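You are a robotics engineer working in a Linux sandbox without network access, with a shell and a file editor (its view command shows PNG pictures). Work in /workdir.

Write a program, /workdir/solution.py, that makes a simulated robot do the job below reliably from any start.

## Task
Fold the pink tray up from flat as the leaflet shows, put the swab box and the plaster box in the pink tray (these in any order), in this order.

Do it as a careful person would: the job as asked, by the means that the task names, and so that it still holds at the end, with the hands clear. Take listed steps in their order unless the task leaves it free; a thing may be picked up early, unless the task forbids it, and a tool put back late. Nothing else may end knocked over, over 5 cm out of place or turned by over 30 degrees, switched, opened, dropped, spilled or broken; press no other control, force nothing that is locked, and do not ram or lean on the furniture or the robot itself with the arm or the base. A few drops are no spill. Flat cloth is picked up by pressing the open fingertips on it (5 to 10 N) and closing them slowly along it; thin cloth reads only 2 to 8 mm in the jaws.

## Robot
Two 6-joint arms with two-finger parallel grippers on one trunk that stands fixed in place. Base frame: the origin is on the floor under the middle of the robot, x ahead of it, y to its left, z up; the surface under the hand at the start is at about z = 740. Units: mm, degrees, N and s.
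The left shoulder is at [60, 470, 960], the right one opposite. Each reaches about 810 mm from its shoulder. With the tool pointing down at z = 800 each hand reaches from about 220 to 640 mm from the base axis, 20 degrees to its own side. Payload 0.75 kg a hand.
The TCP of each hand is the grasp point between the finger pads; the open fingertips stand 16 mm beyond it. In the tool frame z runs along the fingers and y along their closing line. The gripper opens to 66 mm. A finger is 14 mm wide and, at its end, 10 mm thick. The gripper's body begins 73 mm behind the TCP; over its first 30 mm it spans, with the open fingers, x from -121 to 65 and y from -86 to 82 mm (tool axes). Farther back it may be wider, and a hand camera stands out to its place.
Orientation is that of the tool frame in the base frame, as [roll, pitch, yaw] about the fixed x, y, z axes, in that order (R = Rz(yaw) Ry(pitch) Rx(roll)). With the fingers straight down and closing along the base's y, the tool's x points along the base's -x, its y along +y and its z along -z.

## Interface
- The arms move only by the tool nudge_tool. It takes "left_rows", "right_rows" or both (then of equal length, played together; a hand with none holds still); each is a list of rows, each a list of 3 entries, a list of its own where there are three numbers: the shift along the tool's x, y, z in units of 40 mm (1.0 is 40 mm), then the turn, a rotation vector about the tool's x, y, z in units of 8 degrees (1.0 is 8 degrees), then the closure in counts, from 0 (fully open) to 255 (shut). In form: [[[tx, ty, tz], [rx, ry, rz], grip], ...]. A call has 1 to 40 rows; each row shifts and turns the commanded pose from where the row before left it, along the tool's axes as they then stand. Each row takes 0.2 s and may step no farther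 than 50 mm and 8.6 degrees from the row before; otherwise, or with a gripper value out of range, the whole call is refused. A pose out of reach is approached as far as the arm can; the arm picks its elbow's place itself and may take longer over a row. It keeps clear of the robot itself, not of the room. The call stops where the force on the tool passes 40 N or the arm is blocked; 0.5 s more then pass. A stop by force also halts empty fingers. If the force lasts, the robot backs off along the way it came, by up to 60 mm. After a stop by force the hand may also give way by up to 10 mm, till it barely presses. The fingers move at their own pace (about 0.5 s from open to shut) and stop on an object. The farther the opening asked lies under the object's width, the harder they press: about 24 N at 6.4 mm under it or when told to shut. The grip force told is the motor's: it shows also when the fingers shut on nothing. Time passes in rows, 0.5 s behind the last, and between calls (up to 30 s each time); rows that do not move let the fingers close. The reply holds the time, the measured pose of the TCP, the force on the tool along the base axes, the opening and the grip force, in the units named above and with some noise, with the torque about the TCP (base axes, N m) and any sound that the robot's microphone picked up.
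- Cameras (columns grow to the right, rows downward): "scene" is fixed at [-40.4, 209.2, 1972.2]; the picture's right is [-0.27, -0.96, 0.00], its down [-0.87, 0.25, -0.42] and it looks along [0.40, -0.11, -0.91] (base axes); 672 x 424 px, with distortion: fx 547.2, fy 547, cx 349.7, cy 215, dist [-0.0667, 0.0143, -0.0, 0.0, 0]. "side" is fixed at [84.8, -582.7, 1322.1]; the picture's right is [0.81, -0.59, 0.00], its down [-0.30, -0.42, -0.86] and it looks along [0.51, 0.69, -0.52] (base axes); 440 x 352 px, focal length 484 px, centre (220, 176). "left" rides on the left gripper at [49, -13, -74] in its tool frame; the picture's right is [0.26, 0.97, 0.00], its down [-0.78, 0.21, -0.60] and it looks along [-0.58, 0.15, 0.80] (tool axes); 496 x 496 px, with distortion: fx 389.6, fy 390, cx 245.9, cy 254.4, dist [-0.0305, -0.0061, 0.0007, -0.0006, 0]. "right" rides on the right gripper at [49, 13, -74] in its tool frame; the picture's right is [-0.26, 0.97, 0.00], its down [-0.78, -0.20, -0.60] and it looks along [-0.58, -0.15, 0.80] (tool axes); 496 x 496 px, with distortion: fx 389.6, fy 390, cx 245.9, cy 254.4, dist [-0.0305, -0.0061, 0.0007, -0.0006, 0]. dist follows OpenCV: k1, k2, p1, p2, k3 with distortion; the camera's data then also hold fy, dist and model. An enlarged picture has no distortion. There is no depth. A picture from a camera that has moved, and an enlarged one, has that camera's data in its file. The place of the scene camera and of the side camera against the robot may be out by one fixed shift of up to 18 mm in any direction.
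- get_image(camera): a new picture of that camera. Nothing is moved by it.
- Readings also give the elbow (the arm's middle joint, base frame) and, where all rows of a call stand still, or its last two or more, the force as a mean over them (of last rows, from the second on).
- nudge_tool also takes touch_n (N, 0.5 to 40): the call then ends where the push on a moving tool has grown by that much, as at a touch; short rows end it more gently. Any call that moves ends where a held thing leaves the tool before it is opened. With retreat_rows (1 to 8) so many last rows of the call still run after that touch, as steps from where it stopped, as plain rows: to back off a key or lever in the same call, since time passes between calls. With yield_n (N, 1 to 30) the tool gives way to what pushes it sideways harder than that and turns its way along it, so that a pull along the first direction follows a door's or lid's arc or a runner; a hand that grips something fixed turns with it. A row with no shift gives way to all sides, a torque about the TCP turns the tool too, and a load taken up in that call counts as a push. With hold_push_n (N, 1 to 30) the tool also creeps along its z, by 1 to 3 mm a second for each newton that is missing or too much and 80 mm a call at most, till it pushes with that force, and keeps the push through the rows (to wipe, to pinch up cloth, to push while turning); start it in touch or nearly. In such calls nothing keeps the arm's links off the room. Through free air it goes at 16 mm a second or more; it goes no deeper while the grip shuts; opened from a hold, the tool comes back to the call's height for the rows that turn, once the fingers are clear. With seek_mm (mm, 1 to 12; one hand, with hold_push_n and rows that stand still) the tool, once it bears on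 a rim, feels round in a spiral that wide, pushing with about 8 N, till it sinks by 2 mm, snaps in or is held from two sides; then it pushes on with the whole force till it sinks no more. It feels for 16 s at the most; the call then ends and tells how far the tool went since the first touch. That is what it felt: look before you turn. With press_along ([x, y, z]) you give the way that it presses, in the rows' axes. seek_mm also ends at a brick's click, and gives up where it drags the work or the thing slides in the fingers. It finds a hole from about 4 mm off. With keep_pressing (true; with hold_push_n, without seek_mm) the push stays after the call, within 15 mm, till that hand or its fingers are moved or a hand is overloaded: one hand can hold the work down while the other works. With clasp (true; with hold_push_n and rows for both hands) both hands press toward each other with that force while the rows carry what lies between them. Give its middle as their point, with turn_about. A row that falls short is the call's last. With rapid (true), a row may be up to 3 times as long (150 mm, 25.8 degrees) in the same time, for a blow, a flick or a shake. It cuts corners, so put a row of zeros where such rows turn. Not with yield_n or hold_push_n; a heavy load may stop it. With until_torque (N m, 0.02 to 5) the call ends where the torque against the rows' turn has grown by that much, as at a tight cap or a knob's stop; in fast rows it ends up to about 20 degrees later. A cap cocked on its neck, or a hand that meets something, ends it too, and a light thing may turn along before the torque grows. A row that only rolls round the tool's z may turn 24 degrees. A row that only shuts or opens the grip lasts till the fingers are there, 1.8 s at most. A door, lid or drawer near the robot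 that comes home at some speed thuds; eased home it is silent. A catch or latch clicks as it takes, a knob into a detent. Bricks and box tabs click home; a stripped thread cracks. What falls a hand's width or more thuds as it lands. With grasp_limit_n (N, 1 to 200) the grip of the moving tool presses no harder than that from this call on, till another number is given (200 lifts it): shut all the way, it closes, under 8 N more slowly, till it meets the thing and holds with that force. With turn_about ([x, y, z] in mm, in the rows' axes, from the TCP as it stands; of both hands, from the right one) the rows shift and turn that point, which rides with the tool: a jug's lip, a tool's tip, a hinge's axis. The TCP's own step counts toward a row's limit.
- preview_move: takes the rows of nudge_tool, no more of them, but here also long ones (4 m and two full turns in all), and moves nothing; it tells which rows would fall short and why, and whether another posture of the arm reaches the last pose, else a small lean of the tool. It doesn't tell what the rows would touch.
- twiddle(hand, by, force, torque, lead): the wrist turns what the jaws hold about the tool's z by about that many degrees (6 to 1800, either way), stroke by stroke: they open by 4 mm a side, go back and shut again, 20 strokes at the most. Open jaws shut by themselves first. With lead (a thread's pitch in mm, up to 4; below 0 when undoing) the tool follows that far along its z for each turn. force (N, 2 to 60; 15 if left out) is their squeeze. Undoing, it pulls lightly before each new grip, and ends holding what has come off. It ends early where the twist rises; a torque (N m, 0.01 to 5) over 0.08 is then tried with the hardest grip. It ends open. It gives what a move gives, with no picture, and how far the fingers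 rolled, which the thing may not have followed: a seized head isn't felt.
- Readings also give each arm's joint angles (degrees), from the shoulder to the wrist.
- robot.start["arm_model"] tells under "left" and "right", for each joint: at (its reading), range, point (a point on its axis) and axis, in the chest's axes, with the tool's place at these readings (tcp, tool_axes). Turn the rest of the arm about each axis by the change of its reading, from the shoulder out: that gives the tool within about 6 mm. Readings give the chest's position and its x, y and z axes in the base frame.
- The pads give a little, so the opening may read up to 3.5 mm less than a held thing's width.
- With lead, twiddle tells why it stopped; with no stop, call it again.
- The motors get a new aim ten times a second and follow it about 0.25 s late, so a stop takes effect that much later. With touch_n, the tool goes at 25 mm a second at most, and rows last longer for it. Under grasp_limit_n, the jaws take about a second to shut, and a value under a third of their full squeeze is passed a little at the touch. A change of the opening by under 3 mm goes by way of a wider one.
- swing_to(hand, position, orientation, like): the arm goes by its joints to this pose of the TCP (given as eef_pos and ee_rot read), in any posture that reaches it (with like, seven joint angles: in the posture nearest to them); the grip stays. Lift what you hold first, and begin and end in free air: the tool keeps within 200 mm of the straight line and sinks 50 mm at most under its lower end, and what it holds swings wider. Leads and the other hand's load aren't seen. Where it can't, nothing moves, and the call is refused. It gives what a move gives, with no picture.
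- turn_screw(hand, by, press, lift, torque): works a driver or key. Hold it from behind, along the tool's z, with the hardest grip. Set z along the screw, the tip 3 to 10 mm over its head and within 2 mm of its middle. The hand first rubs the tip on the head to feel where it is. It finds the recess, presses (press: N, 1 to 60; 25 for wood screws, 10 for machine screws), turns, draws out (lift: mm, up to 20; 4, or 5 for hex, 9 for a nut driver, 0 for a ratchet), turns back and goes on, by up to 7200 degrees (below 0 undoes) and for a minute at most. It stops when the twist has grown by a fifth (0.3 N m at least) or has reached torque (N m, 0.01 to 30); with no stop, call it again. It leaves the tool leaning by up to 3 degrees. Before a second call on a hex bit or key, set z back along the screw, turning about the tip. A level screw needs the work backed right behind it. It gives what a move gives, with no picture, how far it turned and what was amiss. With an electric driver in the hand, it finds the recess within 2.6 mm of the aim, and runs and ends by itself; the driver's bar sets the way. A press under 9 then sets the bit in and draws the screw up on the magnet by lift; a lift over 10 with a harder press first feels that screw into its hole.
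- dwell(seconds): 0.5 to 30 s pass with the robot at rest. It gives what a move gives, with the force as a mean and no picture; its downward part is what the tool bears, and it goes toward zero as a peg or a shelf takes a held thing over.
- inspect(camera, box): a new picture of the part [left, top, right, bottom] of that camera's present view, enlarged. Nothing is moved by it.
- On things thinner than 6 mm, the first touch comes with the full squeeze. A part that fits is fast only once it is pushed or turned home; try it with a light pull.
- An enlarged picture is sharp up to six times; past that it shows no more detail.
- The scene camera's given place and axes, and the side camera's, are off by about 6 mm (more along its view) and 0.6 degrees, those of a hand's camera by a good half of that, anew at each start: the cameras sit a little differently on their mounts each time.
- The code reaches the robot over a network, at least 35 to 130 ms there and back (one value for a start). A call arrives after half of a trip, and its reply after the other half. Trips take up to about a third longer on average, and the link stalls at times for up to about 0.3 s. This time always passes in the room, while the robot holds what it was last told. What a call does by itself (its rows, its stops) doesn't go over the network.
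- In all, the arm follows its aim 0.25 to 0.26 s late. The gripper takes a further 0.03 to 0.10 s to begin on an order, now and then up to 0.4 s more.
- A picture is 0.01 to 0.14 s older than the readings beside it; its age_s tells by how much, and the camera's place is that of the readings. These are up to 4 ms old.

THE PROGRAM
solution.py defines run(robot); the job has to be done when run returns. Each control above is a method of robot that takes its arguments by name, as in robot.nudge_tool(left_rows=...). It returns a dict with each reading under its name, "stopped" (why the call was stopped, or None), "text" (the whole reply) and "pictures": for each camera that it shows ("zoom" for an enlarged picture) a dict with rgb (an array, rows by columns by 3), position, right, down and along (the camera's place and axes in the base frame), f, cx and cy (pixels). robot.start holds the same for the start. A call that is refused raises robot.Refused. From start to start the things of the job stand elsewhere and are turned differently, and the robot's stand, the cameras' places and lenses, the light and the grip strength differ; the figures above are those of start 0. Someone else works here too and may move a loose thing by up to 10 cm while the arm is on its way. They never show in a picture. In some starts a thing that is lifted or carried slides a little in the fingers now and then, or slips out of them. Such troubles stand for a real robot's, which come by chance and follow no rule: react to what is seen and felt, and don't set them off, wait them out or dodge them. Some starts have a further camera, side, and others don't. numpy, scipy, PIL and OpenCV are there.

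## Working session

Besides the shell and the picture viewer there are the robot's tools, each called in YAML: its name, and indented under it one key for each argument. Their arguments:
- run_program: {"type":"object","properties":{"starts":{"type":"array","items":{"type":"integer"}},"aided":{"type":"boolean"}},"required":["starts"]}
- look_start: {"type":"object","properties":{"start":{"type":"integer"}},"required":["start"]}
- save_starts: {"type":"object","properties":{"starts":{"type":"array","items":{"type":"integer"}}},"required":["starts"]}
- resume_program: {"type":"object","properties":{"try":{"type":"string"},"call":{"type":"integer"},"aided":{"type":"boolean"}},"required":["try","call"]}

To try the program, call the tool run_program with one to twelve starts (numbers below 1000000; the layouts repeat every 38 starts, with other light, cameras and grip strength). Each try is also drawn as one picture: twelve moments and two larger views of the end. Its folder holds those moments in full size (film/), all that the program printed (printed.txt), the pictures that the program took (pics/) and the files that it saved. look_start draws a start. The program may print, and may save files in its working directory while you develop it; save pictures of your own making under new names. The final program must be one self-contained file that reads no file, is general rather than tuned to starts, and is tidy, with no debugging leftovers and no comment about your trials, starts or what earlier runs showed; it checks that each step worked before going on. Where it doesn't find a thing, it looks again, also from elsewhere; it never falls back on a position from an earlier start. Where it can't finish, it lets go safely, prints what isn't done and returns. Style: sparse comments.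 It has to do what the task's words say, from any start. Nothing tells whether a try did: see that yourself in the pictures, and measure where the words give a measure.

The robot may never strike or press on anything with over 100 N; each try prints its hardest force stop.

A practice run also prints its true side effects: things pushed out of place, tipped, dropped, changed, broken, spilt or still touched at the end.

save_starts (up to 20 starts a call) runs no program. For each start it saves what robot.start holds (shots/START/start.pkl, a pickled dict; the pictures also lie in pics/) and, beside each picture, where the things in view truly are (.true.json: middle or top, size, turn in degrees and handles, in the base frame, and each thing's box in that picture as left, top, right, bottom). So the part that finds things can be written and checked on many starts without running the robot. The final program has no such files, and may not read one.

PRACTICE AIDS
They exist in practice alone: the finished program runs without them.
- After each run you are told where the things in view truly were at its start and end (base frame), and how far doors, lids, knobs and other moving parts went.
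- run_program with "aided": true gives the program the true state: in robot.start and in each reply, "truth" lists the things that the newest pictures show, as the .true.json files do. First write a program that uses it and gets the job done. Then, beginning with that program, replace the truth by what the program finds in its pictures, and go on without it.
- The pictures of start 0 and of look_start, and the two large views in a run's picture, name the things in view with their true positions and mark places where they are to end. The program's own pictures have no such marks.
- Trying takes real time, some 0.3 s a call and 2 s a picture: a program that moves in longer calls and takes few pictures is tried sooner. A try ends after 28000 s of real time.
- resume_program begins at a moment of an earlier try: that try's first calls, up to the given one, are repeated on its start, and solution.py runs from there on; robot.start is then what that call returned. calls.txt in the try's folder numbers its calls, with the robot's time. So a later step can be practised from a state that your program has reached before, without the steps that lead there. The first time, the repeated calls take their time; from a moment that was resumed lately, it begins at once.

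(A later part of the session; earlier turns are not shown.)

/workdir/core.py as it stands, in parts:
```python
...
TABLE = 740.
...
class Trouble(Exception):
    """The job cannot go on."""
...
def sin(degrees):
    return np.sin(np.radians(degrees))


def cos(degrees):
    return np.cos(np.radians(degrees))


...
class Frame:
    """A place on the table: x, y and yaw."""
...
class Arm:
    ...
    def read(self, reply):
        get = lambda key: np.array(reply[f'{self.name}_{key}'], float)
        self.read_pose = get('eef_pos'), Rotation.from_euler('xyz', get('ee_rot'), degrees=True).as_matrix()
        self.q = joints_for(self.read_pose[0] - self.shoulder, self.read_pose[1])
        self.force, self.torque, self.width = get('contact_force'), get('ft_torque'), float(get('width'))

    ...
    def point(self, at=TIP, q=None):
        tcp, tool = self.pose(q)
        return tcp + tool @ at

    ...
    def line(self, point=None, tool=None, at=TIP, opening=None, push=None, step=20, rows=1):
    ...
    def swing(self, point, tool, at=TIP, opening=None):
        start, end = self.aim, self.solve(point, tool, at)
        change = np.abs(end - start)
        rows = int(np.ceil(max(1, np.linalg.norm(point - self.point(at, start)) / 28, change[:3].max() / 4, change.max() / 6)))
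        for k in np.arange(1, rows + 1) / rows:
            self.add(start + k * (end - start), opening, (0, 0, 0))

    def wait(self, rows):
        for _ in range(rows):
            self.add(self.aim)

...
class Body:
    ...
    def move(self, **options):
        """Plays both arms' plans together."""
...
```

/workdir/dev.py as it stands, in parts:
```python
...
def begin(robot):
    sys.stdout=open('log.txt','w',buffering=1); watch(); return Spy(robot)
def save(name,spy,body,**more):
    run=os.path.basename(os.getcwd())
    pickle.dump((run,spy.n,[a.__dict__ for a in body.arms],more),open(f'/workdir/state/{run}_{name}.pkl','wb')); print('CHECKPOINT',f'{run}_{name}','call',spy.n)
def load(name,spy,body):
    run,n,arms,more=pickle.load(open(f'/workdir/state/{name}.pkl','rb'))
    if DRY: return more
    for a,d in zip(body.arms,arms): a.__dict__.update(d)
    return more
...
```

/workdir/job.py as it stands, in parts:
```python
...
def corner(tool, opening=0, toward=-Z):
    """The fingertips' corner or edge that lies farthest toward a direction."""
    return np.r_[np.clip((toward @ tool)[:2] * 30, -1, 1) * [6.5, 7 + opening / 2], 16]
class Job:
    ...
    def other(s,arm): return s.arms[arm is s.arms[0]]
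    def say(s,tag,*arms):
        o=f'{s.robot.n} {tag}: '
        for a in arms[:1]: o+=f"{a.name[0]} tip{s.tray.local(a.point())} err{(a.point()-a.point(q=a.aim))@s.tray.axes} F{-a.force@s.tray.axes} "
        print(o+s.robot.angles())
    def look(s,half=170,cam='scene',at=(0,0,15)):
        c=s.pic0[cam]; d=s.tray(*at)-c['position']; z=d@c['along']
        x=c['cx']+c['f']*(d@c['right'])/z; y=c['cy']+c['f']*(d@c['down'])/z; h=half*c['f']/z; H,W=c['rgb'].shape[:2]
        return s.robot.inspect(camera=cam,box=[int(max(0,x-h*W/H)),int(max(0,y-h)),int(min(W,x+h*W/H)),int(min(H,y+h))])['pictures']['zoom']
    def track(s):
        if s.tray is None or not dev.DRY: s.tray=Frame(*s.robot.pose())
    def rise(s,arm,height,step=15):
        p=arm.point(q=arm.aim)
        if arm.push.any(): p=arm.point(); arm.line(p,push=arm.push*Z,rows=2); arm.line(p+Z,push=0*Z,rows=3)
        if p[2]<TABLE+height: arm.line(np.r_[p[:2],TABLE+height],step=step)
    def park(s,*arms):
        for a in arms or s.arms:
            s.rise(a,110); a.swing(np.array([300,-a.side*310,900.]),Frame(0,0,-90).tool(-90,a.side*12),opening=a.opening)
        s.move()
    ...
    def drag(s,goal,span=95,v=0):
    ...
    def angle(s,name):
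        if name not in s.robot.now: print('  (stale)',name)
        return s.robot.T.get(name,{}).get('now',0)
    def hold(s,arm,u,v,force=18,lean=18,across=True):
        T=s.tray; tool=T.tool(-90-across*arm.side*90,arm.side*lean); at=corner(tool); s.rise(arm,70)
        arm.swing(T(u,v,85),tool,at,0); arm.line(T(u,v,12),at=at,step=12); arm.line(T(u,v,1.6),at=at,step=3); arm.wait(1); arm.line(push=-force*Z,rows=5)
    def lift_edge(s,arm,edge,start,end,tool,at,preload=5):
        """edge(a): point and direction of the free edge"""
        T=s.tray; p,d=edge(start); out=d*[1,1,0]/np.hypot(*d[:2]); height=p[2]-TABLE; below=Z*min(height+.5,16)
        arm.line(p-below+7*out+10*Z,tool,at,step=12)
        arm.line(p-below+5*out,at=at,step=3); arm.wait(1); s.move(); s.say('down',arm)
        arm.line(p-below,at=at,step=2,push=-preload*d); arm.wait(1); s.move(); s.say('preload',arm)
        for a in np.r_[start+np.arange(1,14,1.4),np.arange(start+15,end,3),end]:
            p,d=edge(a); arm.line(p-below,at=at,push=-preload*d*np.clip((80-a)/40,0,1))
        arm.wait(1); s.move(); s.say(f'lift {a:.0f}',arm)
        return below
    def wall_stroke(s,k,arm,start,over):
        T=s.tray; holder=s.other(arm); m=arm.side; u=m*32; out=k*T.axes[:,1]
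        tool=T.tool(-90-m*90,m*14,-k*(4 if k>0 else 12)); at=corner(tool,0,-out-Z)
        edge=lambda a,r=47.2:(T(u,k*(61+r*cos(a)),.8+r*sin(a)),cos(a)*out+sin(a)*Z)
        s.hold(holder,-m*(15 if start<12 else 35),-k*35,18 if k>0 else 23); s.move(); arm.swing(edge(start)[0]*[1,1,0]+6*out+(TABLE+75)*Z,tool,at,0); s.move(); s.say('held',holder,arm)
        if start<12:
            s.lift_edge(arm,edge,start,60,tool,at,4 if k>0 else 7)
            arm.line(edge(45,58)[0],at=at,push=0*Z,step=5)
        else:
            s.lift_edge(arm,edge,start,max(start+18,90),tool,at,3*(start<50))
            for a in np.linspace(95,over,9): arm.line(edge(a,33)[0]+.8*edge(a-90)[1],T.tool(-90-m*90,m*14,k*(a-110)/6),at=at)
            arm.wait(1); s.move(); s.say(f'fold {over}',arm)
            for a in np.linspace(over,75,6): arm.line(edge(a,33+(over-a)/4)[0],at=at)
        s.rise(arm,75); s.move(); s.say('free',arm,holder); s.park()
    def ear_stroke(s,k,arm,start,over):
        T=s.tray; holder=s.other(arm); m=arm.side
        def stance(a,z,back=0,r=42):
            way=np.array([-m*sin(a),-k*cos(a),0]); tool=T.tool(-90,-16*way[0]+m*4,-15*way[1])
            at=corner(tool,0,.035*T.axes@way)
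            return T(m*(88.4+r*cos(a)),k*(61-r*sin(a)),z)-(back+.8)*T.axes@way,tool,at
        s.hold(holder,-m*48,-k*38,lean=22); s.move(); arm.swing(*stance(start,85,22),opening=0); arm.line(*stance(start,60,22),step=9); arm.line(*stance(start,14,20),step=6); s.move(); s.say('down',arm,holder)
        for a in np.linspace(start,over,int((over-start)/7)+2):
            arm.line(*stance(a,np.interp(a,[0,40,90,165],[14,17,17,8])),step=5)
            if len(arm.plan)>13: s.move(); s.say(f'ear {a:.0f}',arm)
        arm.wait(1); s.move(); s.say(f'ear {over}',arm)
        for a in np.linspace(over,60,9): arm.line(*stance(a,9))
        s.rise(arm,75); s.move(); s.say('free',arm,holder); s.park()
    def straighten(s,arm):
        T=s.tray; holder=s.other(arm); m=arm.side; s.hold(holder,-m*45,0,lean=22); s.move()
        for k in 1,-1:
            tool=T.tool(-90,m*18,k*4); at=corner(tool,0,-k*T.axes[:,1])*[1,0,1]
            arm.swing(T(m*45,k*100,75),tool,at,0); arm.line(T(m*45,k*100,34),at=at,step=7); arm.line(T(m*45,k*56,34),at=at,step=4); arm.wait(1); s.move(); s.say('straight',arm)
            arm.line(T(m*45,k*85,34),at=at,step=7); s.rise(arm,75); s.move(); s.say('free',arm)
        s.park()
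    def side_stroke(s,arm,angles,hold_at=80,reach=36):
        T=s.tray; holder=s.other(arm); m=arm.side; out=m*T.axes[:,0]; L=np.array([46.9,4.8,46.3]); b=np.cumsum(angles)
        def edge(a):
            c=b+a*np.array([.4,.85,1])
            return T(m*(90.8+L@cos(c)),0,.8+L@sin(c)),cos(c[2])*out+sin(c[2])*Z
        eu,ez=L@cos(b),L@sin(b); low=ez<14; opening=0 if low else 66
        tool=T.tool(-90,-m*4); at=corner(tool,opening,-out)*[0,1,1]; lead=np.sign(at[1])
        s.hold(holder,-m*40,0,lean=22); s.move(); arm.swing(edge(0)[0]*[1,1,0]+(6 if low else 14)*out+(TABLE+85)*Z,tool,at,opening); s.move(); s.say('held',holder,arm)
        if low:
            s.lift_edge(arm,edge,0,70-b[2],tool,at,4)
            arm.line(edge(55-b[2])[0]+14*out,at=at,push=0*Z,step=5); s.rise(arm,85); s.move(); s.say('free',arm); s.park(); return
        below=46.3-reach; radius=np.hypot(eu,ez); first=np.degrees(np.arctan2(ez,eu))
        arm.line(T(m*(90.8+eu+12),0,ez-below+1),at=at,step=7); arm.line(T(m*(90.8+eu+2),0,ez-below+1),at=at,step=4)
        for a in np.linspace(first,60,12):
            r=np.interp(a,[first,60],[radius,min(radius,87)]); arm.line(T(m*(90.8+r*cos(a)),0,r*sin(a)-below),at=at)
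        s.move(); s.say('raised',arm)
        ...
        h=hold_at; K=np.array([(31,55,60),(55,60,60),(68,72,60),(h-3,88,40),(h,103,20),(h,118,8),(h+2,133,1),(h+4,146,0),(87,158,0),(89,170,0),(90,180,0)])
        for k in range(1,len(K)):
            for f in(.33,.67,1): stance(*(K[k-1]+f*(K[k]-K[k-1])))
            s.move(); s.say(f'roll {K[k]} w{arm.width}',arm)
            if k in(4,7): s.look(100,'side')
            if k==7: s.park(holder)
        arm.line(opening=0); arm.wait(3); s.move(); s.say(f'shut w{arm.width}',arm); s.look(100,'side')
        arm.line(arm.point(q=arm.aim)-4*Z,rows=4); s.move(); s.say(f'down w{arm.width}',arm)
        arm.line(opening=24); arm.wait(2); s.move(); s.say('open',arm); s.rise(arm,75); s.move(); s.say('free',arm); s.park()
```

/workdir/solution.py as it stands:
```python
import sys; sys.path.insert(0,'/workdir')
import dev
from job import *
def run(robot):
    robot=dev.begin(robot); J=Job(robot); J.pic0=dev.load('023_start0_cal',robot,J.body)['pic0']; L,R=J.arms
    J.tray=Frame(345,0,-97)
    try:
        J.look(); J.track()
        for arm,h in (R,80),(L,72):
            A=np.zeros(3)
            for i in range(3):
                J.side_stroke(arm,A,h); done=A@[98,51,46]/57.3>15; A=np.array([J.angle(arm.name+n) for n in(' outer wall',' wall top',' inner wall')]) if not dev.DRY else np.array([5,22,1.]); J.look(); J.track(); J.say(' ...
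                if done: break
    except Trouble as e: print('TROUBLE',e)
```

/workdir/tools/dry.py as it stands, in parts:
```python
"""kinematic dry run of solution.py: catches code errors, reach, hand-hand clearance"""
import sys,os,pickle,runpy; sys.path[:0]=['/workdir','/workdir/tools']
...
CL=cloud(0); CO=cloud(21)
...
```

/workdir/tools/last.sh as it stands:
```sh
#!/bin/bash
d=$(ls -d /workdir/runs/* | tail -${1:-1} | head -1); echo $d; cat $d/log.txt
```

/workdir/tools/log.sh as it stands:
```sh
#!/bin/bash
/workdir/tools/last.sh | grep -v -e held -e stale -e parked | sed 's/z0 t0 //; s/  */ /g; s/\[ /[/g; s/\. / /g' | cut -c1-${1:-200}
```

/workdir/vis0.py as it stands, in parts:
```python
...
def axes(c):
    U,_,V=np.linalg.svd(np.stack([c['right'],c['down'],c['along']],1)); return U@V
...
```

```bash
cd /workdir
python - <<'EOF'
s=open('job.py').read()
s=s.replace("arm.line(opening=24); arm.wait(2); s.move(); s.say('open',arm);","arm.line(arm.point(q=arm.aim)-8*out,opening=66,rows=3); arm.wait(2); s.move(); s.say('open',arm);")
open('job.py','w').write(s)
open('solution.py','w').write('''import sys; sys.path.insert(0,'/workdir')
import dev
from job import *
def run(robot):
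    robot=dev.begin(robot); J=Job(robot); J.pic0=dev.load('023_start0_cal',robot,J.body)['pic0']; L,R=J.arms
    J.tray=Frame(345,0,-97)
    try:
        J.look(); J.track(); J.drag(Frame(364,0,-88)); J.look(); J.track(); J.say('dragged')
        for k,n in((1,'back wall'),(-1,'front wall')):
            over=165; a=0
            for i in range(6):
                if dev.DRY: a=(0,25,65,88)[i]
                if a>73: break
                if a>55: over+=8
                J.wall_stroke(k,R,a,over); a=J.angle(n); J.look(); J.track(); J.say('parked')
            if a<=73: raise Trouble('wall')
        print('EARS')
        for arm in R,L:
          for k,n in((1,'back'),(-1,'front')):
            over=168; a=-5
            for i in range(3):
                if dev.DRY: a=(0,75,88)[i]
                if a>80: break
                if a>50: over+=90-a
                J.ear_stroke(k,arm,a,over); a=J.angle(f'{arm.name} {n} ear'); J.look(); J.track(); J.say('parked')
            if a<=80: raise Trouble('ear')
        print('SIDES'); J.straighten(R); J.look(); J.track()
        for arm,h in (R,78),(L,73):
            A=np.zeros(3)
            for i in range(3):
                J.side_stroke(arm,A,h); done=A@[98,51,46]/57.3>15; A=np.array([J.angle(arm.name+n) for n in(' outer wall',' wall top',' inner wall')]) if not dev.DRY else np.array([5,22,1.]); J.look(); J.track(); J.say('parked')
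                if done: break
    except Trouble as e: print('TROUBLE',e)
''')
EOF
python tools/dry.py 0
```

```text
call 44: hands 23 plate 46
call 45: hands 13 plate 56
call 46: hands 18 plate 51
call 53: hands 25 plate 55
call 62: hands 25 plate 74
call 71: hands 25 plate 91
call 72: hands 21 plate 91
call 73: hands 21 plate 91
call 80: hands 21 plate 91
call 81: hands 23 plate 91
call 88: hands 24 plate 123
call 89: hands 18 plate 119
call 90: hands 18 plate 99
call 97: hands 13 plate 108
call 98: hands 14 plate 99
call 105: hands 24 plate 97
call 106: hands 21 plate 97
call 107: hands 21 plate 97
call 114: hands 21 plate 97
call 115: hands 22 plate 97
call 122: hands 23 plate 117
call 123: hands 17 plate 114
call 124: hands 17 plate 90
call 131: hands 12 plate 104
call 132: hands 13 plate 90
dry run ended;
```

resume_program:
  try: "023_start0"
  call: 39
  aided: true

```text
start 0: the program ran to its end; ended at 175 s after 36 calls; force stops 1, the hardest at 40 N; side effects: st tray is still touched; picture: runs/037_start0/film.png
truly, at the start (base frame, mm): pink tray middle [391.0, 92.0, 741.0], turned -112.0 degrees; swab box middle [544.0, 10.0, 758.0], turned 144.0 degrees; pink tray inside top [394.0, 90.0, 742.0], turned -112.0 degrees; plaster box middle [542.0, -135.0, 758.0], turned -24.0 degrees; sale burst middle [479.0, 375.0, 812.0], turned -90.0 degrees; pink tray left inner wall middle [454.0, 245.0, 741.0], turned to 0.0 degrees (shut 90.0, open 0.0); pink tray left wall top middle [444.0, 221.0, 741.0], turned to 0.0 degrees (shut 90.0, open 0.0); pink tray left outer wall middle [434.0, 197.0, 741.0], turned to 0.0 degrees (shut 90.0, open 0.0); pink tray left front ear middle [358.0, 230.0, 741.0], turned to 0.0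 degrees (shut 90.0, open 0.0); pink tray left back ear middle [511.0, 166.0, 741.0], turned to 0.0 degrees (shut 90.0, open 0.0); figure two tile middle [286.0, 403.0, 776.0], turned -90.0 degrees; pink tray front wall middle [312.0, 124.0, 741.0], turned to 0.0 degrees (shut 90.0, open 0.0); pink tray right inner wall middle [327.0, -62.0, 741.0], turned to 0.0 degrees (shut 90.0, open 0.0); pink tray back wall middle [469.0, 59.0, 741.0], turned to -0.0 degrees (shut 90.0, open 0.0); pink tray right wall top middle [337.0, -38.0, 741.0], turned to 0.0 degrees (shut 90.0, open 0.0); pink tray right outer wall middle [347.0, -14.0, 741.0], turned to 0.0 degrees (shut 90.0, open 0.0)
truly, at the end (base frame, mm): pink tray middle [362.0, -2.0, 741.0], turned -92.0 degrees; swab box middle [544.0, 10.0, 758.0], turned 144.0 degrees; pink tray inside top [366.0, -2.0, 742.0], turned -92.0 degrees; plaster box middle [542.0, -135.0, 758.0], turned -24.0 degrees; pink tray back wall middle [430.0, -5.0, 764.0], turned to 73.8 degrees (shut 90.0, open 0.0); pink tray front wall middle [278.0, 1.0, 741.0], turned to -0.0 degrees (shut 90.0, open 0.0); pink tray right front ear middle [275.0, -114.0, 741.0], turned to 0.0 degrees (shut 90.0, open 0.0); pink tray left back ear middle [436.0, 110.0, 762.0], turned to -2.8 degrees (shut 90.0, open 0.0); pink tray left outer wall middle [367.0, 112.0, 741.0], turned to 0.3 degrees (shut 90.0, open 0.0); pink tray left wall top middle [368.0, 138.0, 741.0], turned to 0.2 degrees (shut 90.0, open 0.0); pink tray right back ear middle [426.0, -120.0, 762.0], turned to -2.8 degrees (shut 90.0, open 0.0); pink tray right outer wall middle [358.0, -117.0, 741.0], turned to 0.1 degrees (shut 90.0, open 0.0); pink tray left front ear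 middle [284.0, 116.0, 741.0], turned to 0.2 degrees (shut 90.0, open 0.0); pink tray left inner wall middle [369.0, 163.0, 742.0], turned to 0.1 degrees (shut 90.0, open 0.0); pink tray right wall top middle [356.0, -142.0, 741.0], turned to 0.8 degrees (shut 90.0, open 0.0); pink tray right inner wall middle [355.0, -168.0, 742.0], turned to 0.1 degrees (shut 90.0, open 0.0)
truly, parts that move: pink tray left inner wall turns from 90 (shut) to 0 (open) degrees: 0 at the start, 0 to 0.1 on the way, 0.1 at the end; pink tray left wall top turns from 90 (shut) to 0 (open) degrees: 0 at the start, 0 to 0.3 on the way, 0.2 at the end; pink tray left outer wall turns from 90 (shut) to 0 (open) degrees: 0 at the start, 0 to 0.3 on the way, 0.3 at the end; pink tray left front ear turns from 90 (shut) to 0 (open) degrees: 0 at the start, 0 to 0.2 on the way, 0.2 at the end; pink tray left back ear turns from 90 (shut) to 0 (open) degrees: 0 at the start, -11.1 to 0.1 on the way, -2.8 at the end; pink tray front wall turns from 90 (shut) to 0 (open) degrees: 0 at the start, 0 to 0.2 on the way, -0 at the end; pink tray right inner wall turns from 90 (shut) to 0 (open) degrees: 0 at the start, 0 to 0.1 on the way, 0.1 at the end; pink tray back wall turns from 90 (shut) to 0 (open) degrees: -0 at the start, -0 to 144.3 on the way, 73.8 at the end
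```

```bash
cd /workdir && tools/log.sh 190 | grep -e lift -e fold -e TROUBLE -e TEXT | head -12; tools/log.sh 190 | sed -n '/SIDES/,$p' | grep -v -e down: -e preload | sed 's/\[[-0-9. ]*\] |/|/'
```

```text
19 lift 60: r tip[32 99.9 34.5] err[6.2 8.4 -7.9] F[4.6 -9.9 1.4] [359 1 -93.2] | BW=40 RWT=1
27 lift 90: r tip[26.9 77.3 36.7] err[1.1 9.4 1.2] F[3.7 -6.7 -1.2] [357 -1 -94.8] | BW=80 RWT=1
28 fold 165: r tip[25.7 41.6 20.7] err[0.1 5.3 10.1] F[-7.4 4.4 -11.8] [357 -1 -94.8] | BW=144 LBE=-11 RBE=-11 RWT=1
TEXT 36 stops so far: 1, the hardest at 40 N / stopped in row 18 (left hand): the force on the tool passed its limit at 40 N (the readings are from after the stop); the commanded pose is now
TROUBLE a move was cut short (stopped in row 18 (left hand): the force on the tool passed its limit at 40 N (the readings are from after the stop); the commanded pose is now the measured one
```

```bash
cd /workdir && tools/last.sh | sed 's/z0 t0 //; s/  */ /g' | cut -c1-330; for r in 030 032 034 035; do grep held runs/${r}_start0/log.txt | sed 's/z0 t0 //; s/  */ /g; s/|.*//' | head -7 | cut -c1-110; echo; done
```

```text
/workdir/runs/037_start0
3 press: l tip[-91.2 4.3 6.1] err[-1.8 -2.7 -3.6] F[-1. -1.8 -6.2] [346. 6. -96.6] | 
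4 press: l tip[-91.3 4.7 5. ] err[-2. -2.3 -0.7] F[ 3. 1.9 -13. ] [346. 6. -96.6] | 
drag 14/14 14/14 12/10 11/12 10/14 10/16 12/10 10/10 [13, 8]
12 dragged: l tip[-90.4 7. 5. ] err[-2.1 0.8 -0.6] F[ 3.3 3.5 -10.1] [364. 3. -90.8] | RWT=1
14 dragged: [363. 5. -90.6] | RWT=1
16 held: l tip[-10.1 -33.9 5.3] err[-1.3 1.1 1.7] F[ 0.8 1.4 -21.8] [363. 3. -90.6] | RWT=1
17 down: r tip[ 25. 122. 4.] err[-0.8 1.9 2.4] F[ -2.7 1.1 -16.3] [363. 3. -90.6] | RWT=1
18 preload: r tip[ 25.1 122. 4.7] err[-0.7 6.9 3.2] F[ 2.5 -8.3 -3.9] [363. 3. -90.6] | RWT=1
19 lift 60: r tip[32. 99.9 34.5] err[ 6.2 8.4 -7.9] F[ 4.6 -9.9 1.4] [359. 1. -93.2] | BW=40 RWT=1
20 free: r tip[ 29.4 106.3 63.7] err[ 3.6 -2.6 -11.3] F[-0.7 -0.4 1.5] [359. 1. -93.2] | BW=16 RWT=1
 (stale) back wall
22 parked: [359. 2. -93.3] | RWT=1
24 held: l tip[-29.2 -32.5 4.8] err[-0.4 2.4 1.2] F[ -1. 0.5 -23.1] [360. 0. -93.2] | BW=16 RWT=1
25 down: r tip[ 23.3 119.4 4.3] err[-2.5 1.2 2.7] F[ -2. 0.3 -14.9] [360. 0. -93.2] | BW=16 RWT=1
26 preload: r tip[ 23.5 118.5 4.6] err[-2.3 5.3 3.1] F[ 5.2 -8.8 -3.4] [360. 0. -93.2] | BW=16 RWT=1
27 lift 90: r tip[26.9 77.3 36.7] err[1.1 9.4 1.2] F[ 3.7 -6.7 -1.2] [357. -1. -94.8] | BW=80 RWT=1
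28 fold 165: r tip[25.7 41.6 20.7] err[ 0.1 5.3 10.1] F[ -7.4 4.4 -11.8] [357. -1. -94.8] | BW=144 LBE=-11 RBE=-11 RWT=1
29 free: r tip[24.6 81.4 72. ] err[-1. -1. -3.] F[ 4. -3.8 2.5] [357. -1. -94.8] | BW=75 LBE=-3 RBE=-3 RWT=1
 (stale) back wall
31 parked: [356. 0. -94.8] | RWT=1
33 held: l tip[-10.1 38. 5. ] err[-1.3 3. 1.3] F[ -0.6 -2.3 -25.6] [357. -1. -94.8] | BW=75 LBE=-3 RBE=-3 RWT=1
34 down: r tip[ 25.4 -119.4 4.9] err[-0.5 0.5 2.4] F[-11.5 5.8 -10.2] [357. -1. -94.8] | BW=75 LBE=-3 RBE=-3 RWT=1
35 preload: r tip[ 24.8 -115.1 4.8] err[-1.1 -0.2 2.3] F[ -8.6 10.2 -10.1] [357. -1. -94.8] | BW=75 LBE=-3 RBE=-3 RWT=1
TEXT 36 stops so far: 1, the hardest at 40 N / stopped in row 18 (left hand): the force on the tool passed its limit at 40 N (the readings are from after the stop); the commanded pose is now the measured one stopped in row 18 (left hand): the force on the tool passed its limit at 40 N (the readings are from after the stop); the 
TROUBLE a move was cut short (stopped in row 18 (left hand): the force on the tool passed its limit at 40 N (the readings are from after the stop); the commanded pose is now the measured one)
15 held: l tip[ -8. -32.3 5.2] err[0.2 2.6 1.4] F[ -1.9 -1.4 -19.4] r tip[ 29. 121.3 71. ] err[ 3.6 -2.8 -6.3]
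25 held: l tip[-28.6 -33.7 5. ] err[-0.3 1.3 1.2] F[ -0.1 0.3 -20.9] r tip[ 30.3 122.3 72.9] err[ 5. -0.4 -4.5
36 held: l tip[-29.1 -33.6 5. ] err[-0.8 1.4 1.2] F[ 0.2 0.3 -24.5] r tip[ 25.8 100.2 74.4] err[ 0.4 2.9 -3. ]
46 held: l tip[-29.3 -31.8 4.9] err[-1. 3.2 1.1] F[ -0.2 -0.3 -26.2] r tip[27.9 88.6 74.2] err[ 2.6 -0.7 -3.2]
56 held: l tip[-28.6 -32.4 5.1] err[-0.3 2.5 1.3] F[ -1.7 -2.6 -24.1] r tip[25.7 84.1 75.7] err[ 0.4 -0.5 -1.7
66 held: l tip[-8.2 37.9 5.2] err[0.1 2.8 1.4] F[ -0.6 0.2 -22.4] r tip[ 25.9 -122.3 78.2] err[ 0.4 1.5 -0.6] 
76 held: l tip[-8.6 37.1 5.1] err[-0.3 2. 1.3] F[ -0.4 0.9 -21. ] r tip[ 26.7 -120.5 76.5] err[ 1.1 3.1 -2.2] 

16 held: l tip[ -8.4 -36.4 4.9] err[-0.1 -1.4 1.1] F[ 2.1 1. -21.5] r tip[ 28.9 121.7 72.6] err[ 3.6 -2.4 -4.7
26 held: l tip[-27.5 -34.5 5. ] err[0.8 0.5 1.2] F[ -0.2 0.2 -21.3] r tip[ 28.5 121. 72.2] err[ 3.2 -1.1 -5.2]
37 held: l tip[-8.8 37.2 5.3] err[-0.5 2.2 1.5] F[ -1.2 -0.4 -20.7] r tip[ 25.8 -121.9 75.1] err[ 0.3 1.9 -3.7
47 held: l tip[-9.9 37.1 5.2] err[-1.6 2.1 1.4] F[ 3.1 4. -22.5] r tip[ 27.5 -121.8 76.9] err[ 2. 2. -1.8] F[-
57 held: l tip[-8.1 38.6 5.2] err[0.2 3.6 1.4] F[ -1.3 -2.1 -22.1] r tip[ 26.1 -124.7 76.9] err[ 0.6 -0.9 -1.9
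67 held: l tip[-8.6 37.1 5.4] err[-0.3 2.1 1.6] F[ -1. -2.3 -22.9] r tip[ 25.7 -123. 76.9] err[ 0.2 0.8 -1.8] 
77 held: l tip[-8.9 35.5 5.3] err[-0.7 0.5 1.5] F[ 1.9 2.3 -22.2] r tip[ 26.6 -124.1 75.4] err[ 1.1 -0.3 -3.4]

16 held: l tip[ -9.4 -34.2 4.9] err[-0.7 0.7 1.3] F[ 2.2 1. -20.2] [365. 1. -89.3] 
24 held: l tip[-30.7 -33.8 5.1] err[-1.9 1.2 1.4] F[ 4.1 3.3 -22.4] [361. -3. -92.] 
33 held: l tip[-10.2 37.5 5. ] err[-1.4 2.5 1.3] F[ 0.5 0.7 -23. ] [359. -5. -93.8] 
41 held: l tip[-9.6 37.1 5.2] err[-0.8 2.1 1.6] F[ -3.7 -2.3 -27. ] [362. -7. -91.2] 
49 held: l tip[-28.1 36.7 5.3] err[0.6 1.6 1.7] F[ -3.3 -2.5 -23.3] [365. -9. -89.5] 
94 held: l tip[-32.2 0.4 5.6] err[1.8 0.4 1.5] F[ -3. -2.8 -22.5] [369. -8. -88.5] 
121 held: r tip[33.3 -0.7 5.8] err[-0.7 -0.6 1.8] F[ 2.4 -2.4 -20.5] [369. -5. -88.5] 

16 held: l tip[ -9.4 -34.1 4.9] err[-0.6 0.8 1.3] F[ 2.4 1. -20.7] [365. 1. -88.9] 
24 held: l tip[-29.4 -33.1 5.2] err[-0.6 1.8 1.6] F[ 1.8 1.9 -23.3] [361. -3. -91.7] 
33 held: l tip[-8.1 36.9 5.1] err[0.7 1.8 1.5] F[ -1.7 -1.5 -25.4] [359. -6. -93.1] 
41 held: l tip[-8.8 38.2 5.2] err[-0. 3.1 1.6] F[ -2.2 -3.1 -24.6] [362. -8. -91.8] 
49 held: l tip[-8.1 36.8 5. ] err[0.6 1.8 1.4] F[ -1.1 -1.2 -27.9] [363. -9. -90.9] 
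57 held: l tip[-27.7 36.9 5.1] err[1.1 1.8 1.5] F[ 0.7 0.1 -23.9] [366. -11. -89.4] 
109 held: l tip[-34.3 0.8 5.5] err[-0.3 0.7 1.5] F[ -1.9 -0.4 -22.6] [373. -17. -89.] 
```

```bash
cd /workdir && ls runs/037_start0/film | tail -5; tail -3 runs/037_start0/calls.txt | cut -c1-300; python - <<'EOF'
from PIL import Image
im=Image.open('/workdir/runs/037_start0/film.png'); print(im.size)
w,h=im.size; im.crop((0,int(h*.55),w,h)).save('/workdir/view/a.png')
EOF
```

```text
07_126s.png
08_134s.png
09_154s.png
10_167s.png
11_175s.png
73 169.8 s nudge_tool
74 171.2 s nudge_tool
75 175.3 s nudge_tool
(1280, 1000)
```

View /workdir/view/a.png

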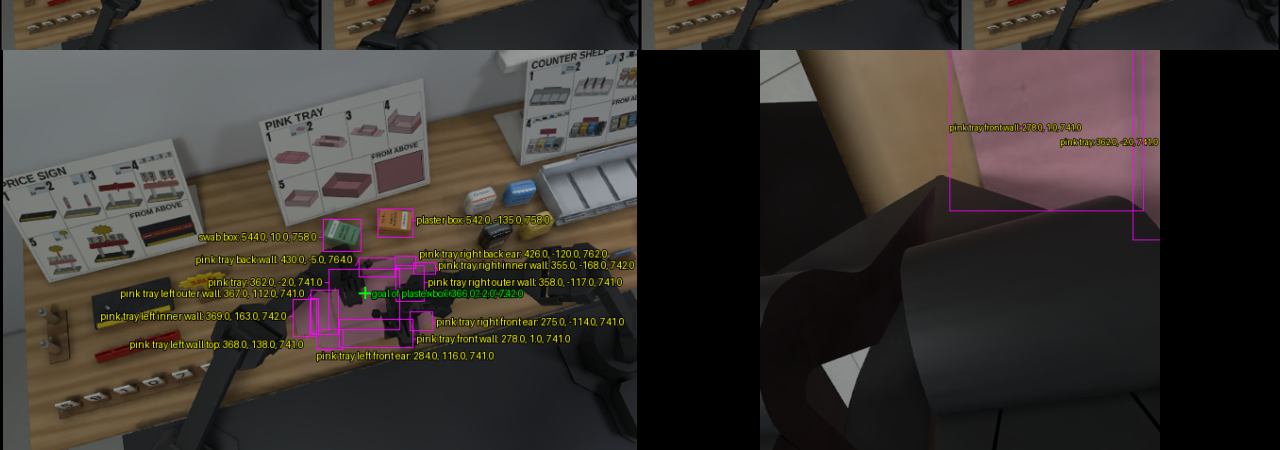

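```bash
cd /workdir
python - <<'EOF'
s=open('job.py').read()
i=s.index('    def wall_stroke'); j=s.index('    def ear_stroke')
s=s[:i]+'''    def wall_stroke(s,k,arm,start,over):
        T=s.tray; holder=s.other(arm); m=arm.side; low=start<28; u=m*(14 if low else 32); out=k*T.axes[:,1]; lean=m*(21 if low else 16)
        tool=T.tool(-90-m*90,lean,-k*(4 if k>0 else 11)); at=corner(tool,0,-out-Z)
        edge=lambda a,r=47.2:(T(u,k*(61+r*cos(a)),.8+r*sin(a)),cos(a)*out+sin(a)*Z)
        if low: s.hold(holder,-m*14,k*25,16,34,False)
        else: s.hold(holder,-m*35,-k*35,16,22)
        s.move(); arm.swing(edge(start)[0]*[1,1,0]+6*out+(TABLE+75)*Z,tool,at,0); s.move(); s.say('held',holder,arm)
        if low:
            s.lift_edge(arm,edge,start,92,tool,at,5)
            for a in 75,55,35: arm.line(edge(a,52+(75-a)/4)[0],at=at,push=0*Z,step=9)
        else:
            s.lift_edge(arm,edge,start,max(start+18,90),tool,at,2*(start<50))
            for a in np.linspace(95,over,9): arm.line(edge(a,33)[0]+.8*edge(a-90)[1],T.tool(-90-m*90,lean,k*(a-110)/6),at=at)
            arm.wait(1); s.move(); s.say(f'fold {over}',arm)
            for a in np.linspace(over,75,6): arm.line(edge(a,33+(over-a)/4)[0],at=at)
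        s.rise(arm,75); s.move(); s.say('free',arm,holder); s.park()
'''+s[j:]
s=s.replace("s.hold(holder,-m*40,0,lean=22); s.move(); arm.swing(edge(0)","s.hold(holder,m*(5 if low else -40),0,15,24); s.move(); arm.swing(edge(0)")
s=s.replace("s.hold(holder,-m*48,-k*38,lean=22)","s.hold(holder,-m*48,-k*38,16,26)")
s=s.replace("""            p,d=edge(a); arm.line(p-below,at=at,push=-preload*d*np.clip((80-a)/40,0,1))
""","""            p,d=edge(a); arm.line(p-below,at=at,push=-preload*d*np.clip((80-a)/40,0,1))
            if start<28 and len(arm.plan)==14: s.move(); s.say(f'lifting {a:.0f}',arm); s.say('  holder',s.other(arm))
""")
open('job.py','w').write(s)
s=open('solution.py').read()
s=s.replace("a=(0,25,65,88)[i]","a=(0,40,88)[i]").replace("a=(0,75,88)[i]","a=(0,88)[i]")
open('solution.py','w').write(s)
EOF
python tools/dry.py 0; grep -n -E '^[0-9]+ (lift|fold|held)' /tmp/dry/log.txt | cut -d: -f2 | tr '\n' ' '
```

```text
16 held 19 lifting 24 20 lifting 66 21 lift 92 26 held 29 lift 90 30 fold 165 35 held 38 lifting 24 39 lifting 66 40 lift 92 45 held 48 lift 90 49 fold 165 97 held 100 lifting 24 101 lifting 66 102 lift 70 107 held 130 held 133 lifting 24 134 lifting 66 135 lift 70 140 held call 17: hands 23 plate 155
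call 18: hands 18 plate 155
call 19: hands 18 plate 155
call 20: hands 10 plate 155
call 21: hands 9 plate 155
call 22: hands 13 plate 155
call 36: hands 16 plate 36
call 37: hands 7 plate 44
call 38: hands 5 plate 51
call 39: hands 2 plate 55
call 40: hands 6 plate 76
call 41: hands 8 plate 39
call 67: hands 24 plate 119
call 68: hands 25 plate 99
call 85: hands 24 plate 114
call 86: hands 24 plate 90
dry run ended;
```

```bash
cd /workdir && cat > /tmp/scan.py <<'EOF'
import sys; sys.path[:0]=['/workdir','/workdir/tools']
from job import *
from dry import CL
from scipy.spatial import cKDTree
T=Frame(0,0,0)
def cl(p,tool,at): return p-tool@at+CL@tool.T
def lifter(k,u,lean,head=-180,amax=92):
    tool=T.tool(head,lean,-k*(4 if k>0 else 11)); at=corner(tool,0,-k*Y-Z)
    return np.concatenate([cl(T(u,k*(61+47.2*cos(a)),.8+47.2*sin(a)),tool,at) for a in np.linspace(0,amax,6)])
for k in 1,-1:
  for ul,ll in (14,21),(24,21),(20,26):
    L=cKDTree(lifter(k,ul,ll)); res=[]
    for head in range(-180,180,15):
      for lean in 20,27,34,41:
        for lv in 0,10,20:
          for uh in -10,-20:
            tool=T.tool(head,-lean,-k*lv); at=corner(tool); C=cl(T(uh,k*22,1.6),tool,at); body=C[CL[:,2]<-60]-[0,0,740]
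            z=body[:,2].min(); wallzone=body[(abs(body[:,0])<150)&(abs(body[:,1])>58)&(abs(body[:,1])<112)]
            zw=wallzone[:,2].min() if len(wallzone) else 99
            if z>20 and zw>58: res.append((round(L.query(C)[0].min()),head,lean,lv,uh,round(z),round(zw)))
    res.sort(reverse=True); print(k,ul,ll,res[:4],[r for r in res if r[4]==-10][:2],[r for r in res if r[2]<=27][:2])
EOF
python /tmp/scan.py
```

```text
1 14 21 [(30, 120, 41, 10, -20, 27, 59), (26, -90, 41, 10, -20, 27, 63), (24, 120, 41, 10, -10, 27, 59), (18, 120, 34, 10, -20, 39, 68)] [(24, 120, 41, 10, -10, 27, 59), (17, -90, 41, 10, -10, 27, 63)] [(15, 120, 27, 20, -20, 43, 58), (15, -60, 27, 20, -20, 43, 60)]
1 24 21 [(36, 120, 41, 10, -20, 27, 59), (32, -90, 41, 10, -20, 27, 63), (30, 120, 41, 10, -10, 27, 59), (26, -90, 41, 10, -10, 27, 63)] [(30, 120, 41, 10, -10, 27, 59), (26, -90, 41, 10, -10, 27, 63)] [(22, 120, 27, 20, -20, 43, 58), (22, -60, 27, 20, -20, 43, 60)]
1 20 26 [(41, 120, 41, 10, -20, 27, 59), (37, -90, 41, 10, -20, 27, 63), (35, 120, 41, 10, -10, 27, 59), (30, 120, 34, 10, -20, 39, 68)] [(35, 120, 41, 10, -10, 27, 59), (28, -90, 41, 10, -10, 27, 63)] [(28, 120, 27, 20, -20, 43, 58), (28, -60, 27, 20, -20, 43, 60)]
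-1 14 21 [(23, -120, 41, 10, -20, 27, 59), (21, 90, 41, 10, -20, 27, 63), (16, 90, 41, 10, -10, 27, 63), (16, -120, 41, 10, -10, 27, 59)] [(16, 90, 41, 10, -10, 27, 63), (16, -120, 41, 10, -10, 27, 59)] [(10, 60, 27, 20, -20, 43, 60), (10, -120, 27, 20, -20, 43, 58)]
-1 24 21 [(28, 90, 41, 10, -20, 27, 63), (28, -120, 41, 10, -20, 27, 59), (24, 105, 41, 10, -20, 27, 73), (23, -120, 41, 10, -10, 27, 59)] [(23, -120, 41, 10, -10, 27, 59), (21, 90, 41, 10, -10, 27, 63)] [(15, 60, 27, 20, -20, 43, 60), (15, -120, 27, 20, -20, 43, 58)]
-1 20 26 [(34, 90, 41, 10, -20, 27, 63), (33, -120, 41, 10, -20, 27, 59), (30, 105, 41, 10, -20, 27, 73), (27, 90, 41, 10, -10, 27, 63)] [(27, 90, 41, 10, -10, 27, 63), (27, -120, 41, 10, -10, 27, 59)] [(20, 60, 27, 20, -20, 43, 60), (20, -120, 27, 20, -20, 43, 58)]
```

```bash
cd /workdir && python - <<'EOF'
s=open('job.py').read()
s=s.replace("""    def hold(s,arm,u,v,force=18,lean=18,across=True):
        T=s.tray; tool=T.tool(-90-across*arm.side*90,arm.side*lean); at=corner(tool); s.rise(arm,70)""","""    def hold(s,arm,u,v,force=18,lean=18,inward=90,lean_v=0):
        T=s.tray; tool=T.tool(-90-inward*arm.side,arm.side*lean,lean_v); at=corner(tool); s.rise(arm,70)""")
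s=s.replace("u=m*(14 if low else 32); out=k*T.axes[:,1]; lean=m*(21 if low else 16)","u=m*(22 if low else 32); out=k*T.axes[:,1]; lean=m*(24 if low else 16)")
s=s.replace("s.hold(holder,-m*14,k*25,16,34,False)","s.hold(holder,-m*20,k*22,16,39,0 if k>0 else -30,-k*10)")
s=s.replace("s.lift_edge(arm,edge,start,92,tool,at,5)","s.lift_edge(arm,edge,start,88,tool,at,5)")
open('job.py','w').write(s)
EOF
python tools/dry.py 0
```

```text
call 67: hands 24 plate 119
call 68: hands 25 plate 99
call 85: hands 24 plate 114
call 86: hands 24 plate 90
dry run ended;
```

resume_program:
  try: "023_start0"
  call: 39
  aided: true

```text
start 0: the program ran to its end; ended at 165 s after 36 calls; force stops 0; side effects: st tray is still touched; picture: runs/038_start0/film.png
truly, at the start (base frame, mm): pink tray middle [391.0, 92.0, 741.0], turned -112.0 degrees; swab box middle [544.0, 10.0, 758.0], turned 144.0 degrees; pink tray inside top [394.0, 90.0, 742.0], turned -112.0 degrees; plaster box middle [542.0, -135.0, 758.0], turned -24.0 degrees; sale burst middle [479.0, 375.0, 812.0], turned -90.0 degrees; pink tray left inner wall middle [454.0, 245.0, 741.0], turned to 0.0 degrees (shut 90.0, open 0.0); pink tray left wall top middle [444.0, 221.0, 741.0], turned to 0.0 degrees (shut 90.0, open 0.0); pink tray left outer wall middle [434.0, 197.0, 741.0], turned to 0.0 degrees (shut 90.0, open 0.0); pink tray left front ear middle [358.0, 230.0, 741.0], turned to 0.0 degrees (shut 90.0, open 0.0); pink tray left back ear middle [511.0, 166.0, 741.0], turned to 0.0 degrees (shut 90.0, open 0.0); figure two tile middle [286.0, 403.0, 776.0], turned -90.0 degrees; pink tray front wall middle [312.0, 124.0, 741.0], turned to 0.0 degrees (shut 90.0, open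 0.0); pink tray right inner wall middle [327.0, -62.0, 741.0], turned to 0.0 degrees (shut 90.0, open 0.0); pink tray back wall middle [469.0, 59.0, 741.0], turned to -0.0 degrees (shut 90.0, open 0.0); pink tray right wall top middle [337.0, -38.0, 741.0], turned to 0.0 degrees (shut 90.0, open 0.0); pink tray right outer wall middle [347.0, -14.0, 741.0], turned to 0.0 degrees (shut 90.0, open 0.0)
truly, at the end (base frame, mm): pink tray middle [354.0, 5.0, 741.0], turned -98.0 degrees; swab box middle [544.0, 10.0, 758.0], turned 144.0 degrees; pink tray inside top [358.0, 5.0, 742.0], turned -98.0 degrees; plaster box middle [542.0, -135.0, 758.0], turned -24.0 degrees; pink tray front wall middle [270.0, 17.0, 741.0], turned to 0.3 degrees (shut 90.0, open 0.0); pink tray back wall middle [421.0, -4.0, 764.0], turned to 74.5 degrees (shut 90.0, open 0.0); pink tray left outer wall middle [370.0, 119.0, 741.0], turned to 0.1 degrees (shut 90.0, open 0.0); pink tray right front ear middle [256.0, -97.0, 741.0], turned to 0.0 degrees (shut 90.0, open 0.0); pink tray left front ear middle [288.0, 131.0, 741.0], turned to 0.3 degrees (shut 90.0, open 0.0); pink tray left wall top middle [374.0, 144.0, 741.0], turned to 0.3 degrees (shut 90.0, open 0.0); pink tray left back ear middle [437.0, 110.0, 762.0], turned to -0.7 degrees (shut 90.0, open 0.0); pink tray left inner wall middle [377.0, 169.0, 741.0], turned to 0.1 degrees (shut 90.0, open 0.0); pink tray right outer wall middle [338.0, -108.0, 741.0], turned to 0.0 degrees (shut 90.0, open 0.0); pink tray right back ear middle [404.0, -118.0, 762.0], turned to -0.7 degrees (shut 90.0, open 0.0); pink tray right wall top middle [334.0, -134.0, 741.0], turned to 0.7 degrees (shut 90.0, open 0.0); pink tray right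 inner wall middle [331.0, -159.0, 741.0], turned to 0.1 degrees (shut 90.0, open 0.0)
truly, parts that move: pink tray left inner wall turns from 90 (shut) to 0 (open) degrees: 0 at the start, 0 to 0.1 on the way, 0.1 at the end; pink tray left wall top turns from 90 (shut) to 0 (open) degrees: 0 at the start, 0 to 0.3 on the way, 0.3 at the end; pink tray left outer wall turns from 90 (shut) to 0 (open) degrees: 0 at the start, 0 to 0.4 on the way, 0.1 at the end; pink tray left front ear turns from 90 (shut) to 0 (open) degrees: 0 at the start, 0 to 0.3 on the way, 0.3 at the end; pink tray left back ear turns from 90 (shut) to 0 (open) degrees: 0 at the start, -9.5 to 0.1 on the way, -0.7 at the end; pink tray front wall turns from 90 (shut) to 0 (open) degrees: 0 at the start, 0 to 0.3 on the way, 0.3 at the end; pink tray right inner wall turns from 90 (shut) to 0 (open) degrees: 0 at the start, 0 to 0.1 on the way, 0.1 at the end; pink tray back wall turns from 90 (shut) to 0 (open) degrees: -0 at the start, -0 to 143.4 on the way, 74.5 at the end
```

```bash
cd /workdir && tools/log.sh 150 | sed '/EARS/,$d' | grep -v -e press -e drag | head -44; tools/log.sh 190 | sed -n '/SIDES/,$p' | grep -v -e down: -e preload -e lifting -e holder | sed 's/\[[-0-9. ]*\] |/|/'
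```

```text
/workdir/runs/038_start0
17 down: r tip[15.3 120.6 5.5] err[-0.8 0.5 2.9] F[-5.5 2.5 -10.9] [364 3 -90.2] | 
18 preload: r tip[15.1 119.8 5.8] err[-1.1 4.7 3.2] F[1.3 -8.8 -3.1] [364 3 -90.2] | 
19 lifting 24: r tip[20.2 108.9 10 ] err[4 -2.1 -11.8] F[4.3 -10.8 2.8] [358 5 -94.6] | BW=6
19 holder: l tip[-16 29.6 7.8] err[-1.1 1.6 0.8] F[-3.5 -2.6 -17.5] [358 5 -94.6] | BW=6
20 lifting 66: r tip[22 92.6 37.7] err[5.8 5.5 -8 ] F[3.3 -9 1.3] [355 7 -97.] | BW=43
20 holder: l tip[-16 29.5 7.8] err[-1.1 1.5 0.8] F[-4.1 -2.4 -17.5] [355 7 -97.] | BW=43
21 lift 88: r tip[20.4 77.8 48.3] err[4.2 8.3 -1.5] F[1.9 -7.1 -0.5] [355 7 -97.] | BW=65
22 free: r tip[19.3 116.8 66 ] err[3.1 -1.9 -9 ] F[-1.2 0.1 2.4] [355 7 -97.] | BW=30
27 down: r tip[25.4 113 7.8] err[-0.5 -0.7 -3 ] F[1.9 -2.2 -1.5] [355 7 -96.9] | BW=30
28 preload: r tip[26.4 111.8 7.3] err[0.5 3.1 -3.5] F[6.7 -9.7 -0.7] [354 7 -97.3] | BW=29
29 lift 90: r tip[27.1 72.5 31.6] err[1.3 4.6 -2.6] F[4.2 -4.7 1.3] [354 7 -97.6] | BW=89
30 fold 165: r tip[28.2 44.9 19.5] err[2.6 8.5 8.7] F[-9.6 1.6 -10.1] [353 6 -98.1] | BW=143 LBE=-10 RBE=-10
31 free: r tip[28.6 79.9 70 ] err[3 -2.4 -5 ] F[-0 0.3 1.7] [353 6 -98.1] | BW=75
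TEXT 36 right hand out of reach, approached as far as the arm can: row 6 (row 6: the arm would meet the robot's body; short by 4.0 mm and 0.0 degrees)
TROUBLE a move was cut short (out of reach)
```

```bash
cd /workdir && cat > /tmp/scan.py <<'EOF'
import sys; sys.path[:0]=['/workdir','/workdir/tools']
from job import *
from dry import CL
from scipy.spatial import cKDTree
T=Frame(0,0,0)
def cl(p,tool,at): return p-tool@at+CL@tool.T
def lifter(k,u,lean,head=-180,amax=85):
    tool=T.tool(head,lean,-k*(4 if k>0 else 11)); at=corner(tool,0,-k*Y-Z)
    return np.concatenate([cl(T(u,k*(61+47.2*cos(a)),.8+47.2*sin(a)),tool,at) for a in np.linspace(0,amax,6)])
for k,vh in (-1,15),(-1,0),(1,0),(1,12):
  for ul,ll in (0,24),(15,24):
    L=cKDTree(lifter(k,ul,ll)); res=[]
    for head in range(-180,180,15):
      for lean in 20,27,34,40:
        for lv in 0,10,20,28:
            tool=T.tool(head,-lean,-k*lv); at=corner(tool); C=cl(T(0,vh,1.6),tool,at); body=C[CL[:,2]<-20]-[0,0,740]
            z=body[CL[CL[:,2]<-20,2]<-60,2].min(); wallzone=body[(abs(body[:,0])<150)&(abs(body[:,1])>58)&(abs(body[:,1])<112)]
            if k<0: wallzone=wallzone[wallzone[:,1]<0]
            zw=wallzone[:,2].min() if len(wallzone) else 99
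            if z>20 and zw>58: res.append((round(L.query(C)[0].min()),head,lean,lv,round(z),round(zw)))
    res.sort(reverse=True); print(k,vh,ul,res[:4],[r for r in res if r[2]<=27 and r[3]<=20][:2])
EOF
python /tmp/scan.py
```

```text
-1 15 0 [(31, -165, 40, 20, 24, 99), (26, -180, 34, 28, 24, 99), (25, -180, 27, 28, 35, 99), (23, 60, 40, 20, 23, 65)] [(13, -90, 27, 20, 29, 99), (11, 0, 20, 20, 35, 99)]
-1 15 15 [(37, -165, 34, 28, 25, 99), (35, -165, 40, 20, 24, 99), (34, 60, 40, 20, 23, 65), (34, -120, 40, 20, 23, 99)] [(22, 15, 27, 20, 28, 99), (22, -165, 27, 20, 44, 99)]
-1 0 0 [(22, -165, 34, 28, 25, 99), (19, 75, 40, 20, 22, 66), (19, -105, 40, 20, 22, 99), (19, -150, 40, 20, 24, 99)] [(8, 15, 27, 20, 28, 99), (8, -165, 27, 20, 44, 99)]
-1 0 15 [(33, -150, 40, 20, 24, 99), (33, -165, 34, 28, 25, 99), (30, 75, 40, 20, 22, 66), (30, -105, 40, 20, 22, 99)] [(16, 15, 27, 20, 28, 99), (16, -165, 27, 20, 44, 99)]
1 0 0 [(11, 105, 34, 10, 40, 61), (11, -75, 34, 10, 40, 60), (10, 120, 40, 0, 32, 60), (10, 105, 40, 0, 31, 62)] [(4, 90, 20, 10, 58, 62), (4, 0, 20, 10, 42, 68)]
1 0 15 [(23, 105, 34, 10, 40, 61), (23, -75, 34, 10, 40, 60), (22, 120, 40, 0, 32, 60), (21, 105, 40, 0, 31, 62)] [(10, 105, 27, 10, 51, 66), (10, -75, 27, 10, 51, 66)]
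1 12 0 [(7, 105, 34, 10, 40, 61), (7, -75, 34, 10, 40, 60), (5, 0, 27, 10, 25, 62), (4, 135, 27, 10, 50, 61)] [(5, 0, 27, 10, 25, 62), (4, 135, 27, 10, 50, 61)]
1 12 15 [(15, 105, 34, 10, 40, 61), (15, -75, 34, 10, 40, 60), (10, 90, 34, 0, 43, 63), (10, -90, 34, 0, 43, 64)] [(7, 150, 27, 10, 52, 64), (7, 135, 27, 10, 50, 61)]
```

```bash
cd /workdir && python - <<'EOF'
s=open('job.py').read()
s=s.replace("u=m*(22 if low else 32); out=k*T.axes[:,1]; lean=m*(24 if low else 16)","u=m*((16 if k>0 else 10) if low else 32); out=k*T.axes[:,1]; lean=m*(24 if low else 16)")
s=s.replace("if low: s.hold(holder,-m*20,k*22,16,39,0 if k>0 else -30,-k*10)","if low and k>0: s.hold(holder,-m*16,3,19,35,15,-10)\n        elif low: s.hold(holder,-m*10,15,18,39,-30,19)")
s=s.replace("s.lift_edge(arm,edge,start,88,tool,at,5)","s.lift_edge(arm,edge,start,88,tool,at,4 if k>0 else 7,-m*T.axes[:,0]*(3 if k>0 else 1.5))")
s=s.replace("def lift_edge(s,arm,edge,start,end,tool,at,preload=5):","def lift_edge(s,arm,edge,start,end,tool,at,preload=5,aside=0):")
s=s.replace("step=2,push=-preload*d)","step=2,push=aside-preload*d)").replace("push=-preload*d*np.clip((80-a)/40,0,1))","push=(aside-preload*d)*np.clip((80-a)/40,0,1))")
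open('job.py','w').write(s)
s=open('solution.py').read()
s=s.replace("((1,'back wall'),(-1,'front wall'))","((-1,'front wall'),(1,'back wall'))")
open('solution.py','w').write(s)
EOF
python tools/dry.py 0
```

```text
call 67: hands 24 plate 119
call 68: hands 25 plate 99
call 85: hands 24 plate 114
call 86: hands 24 plate 90
dry run ended;
```

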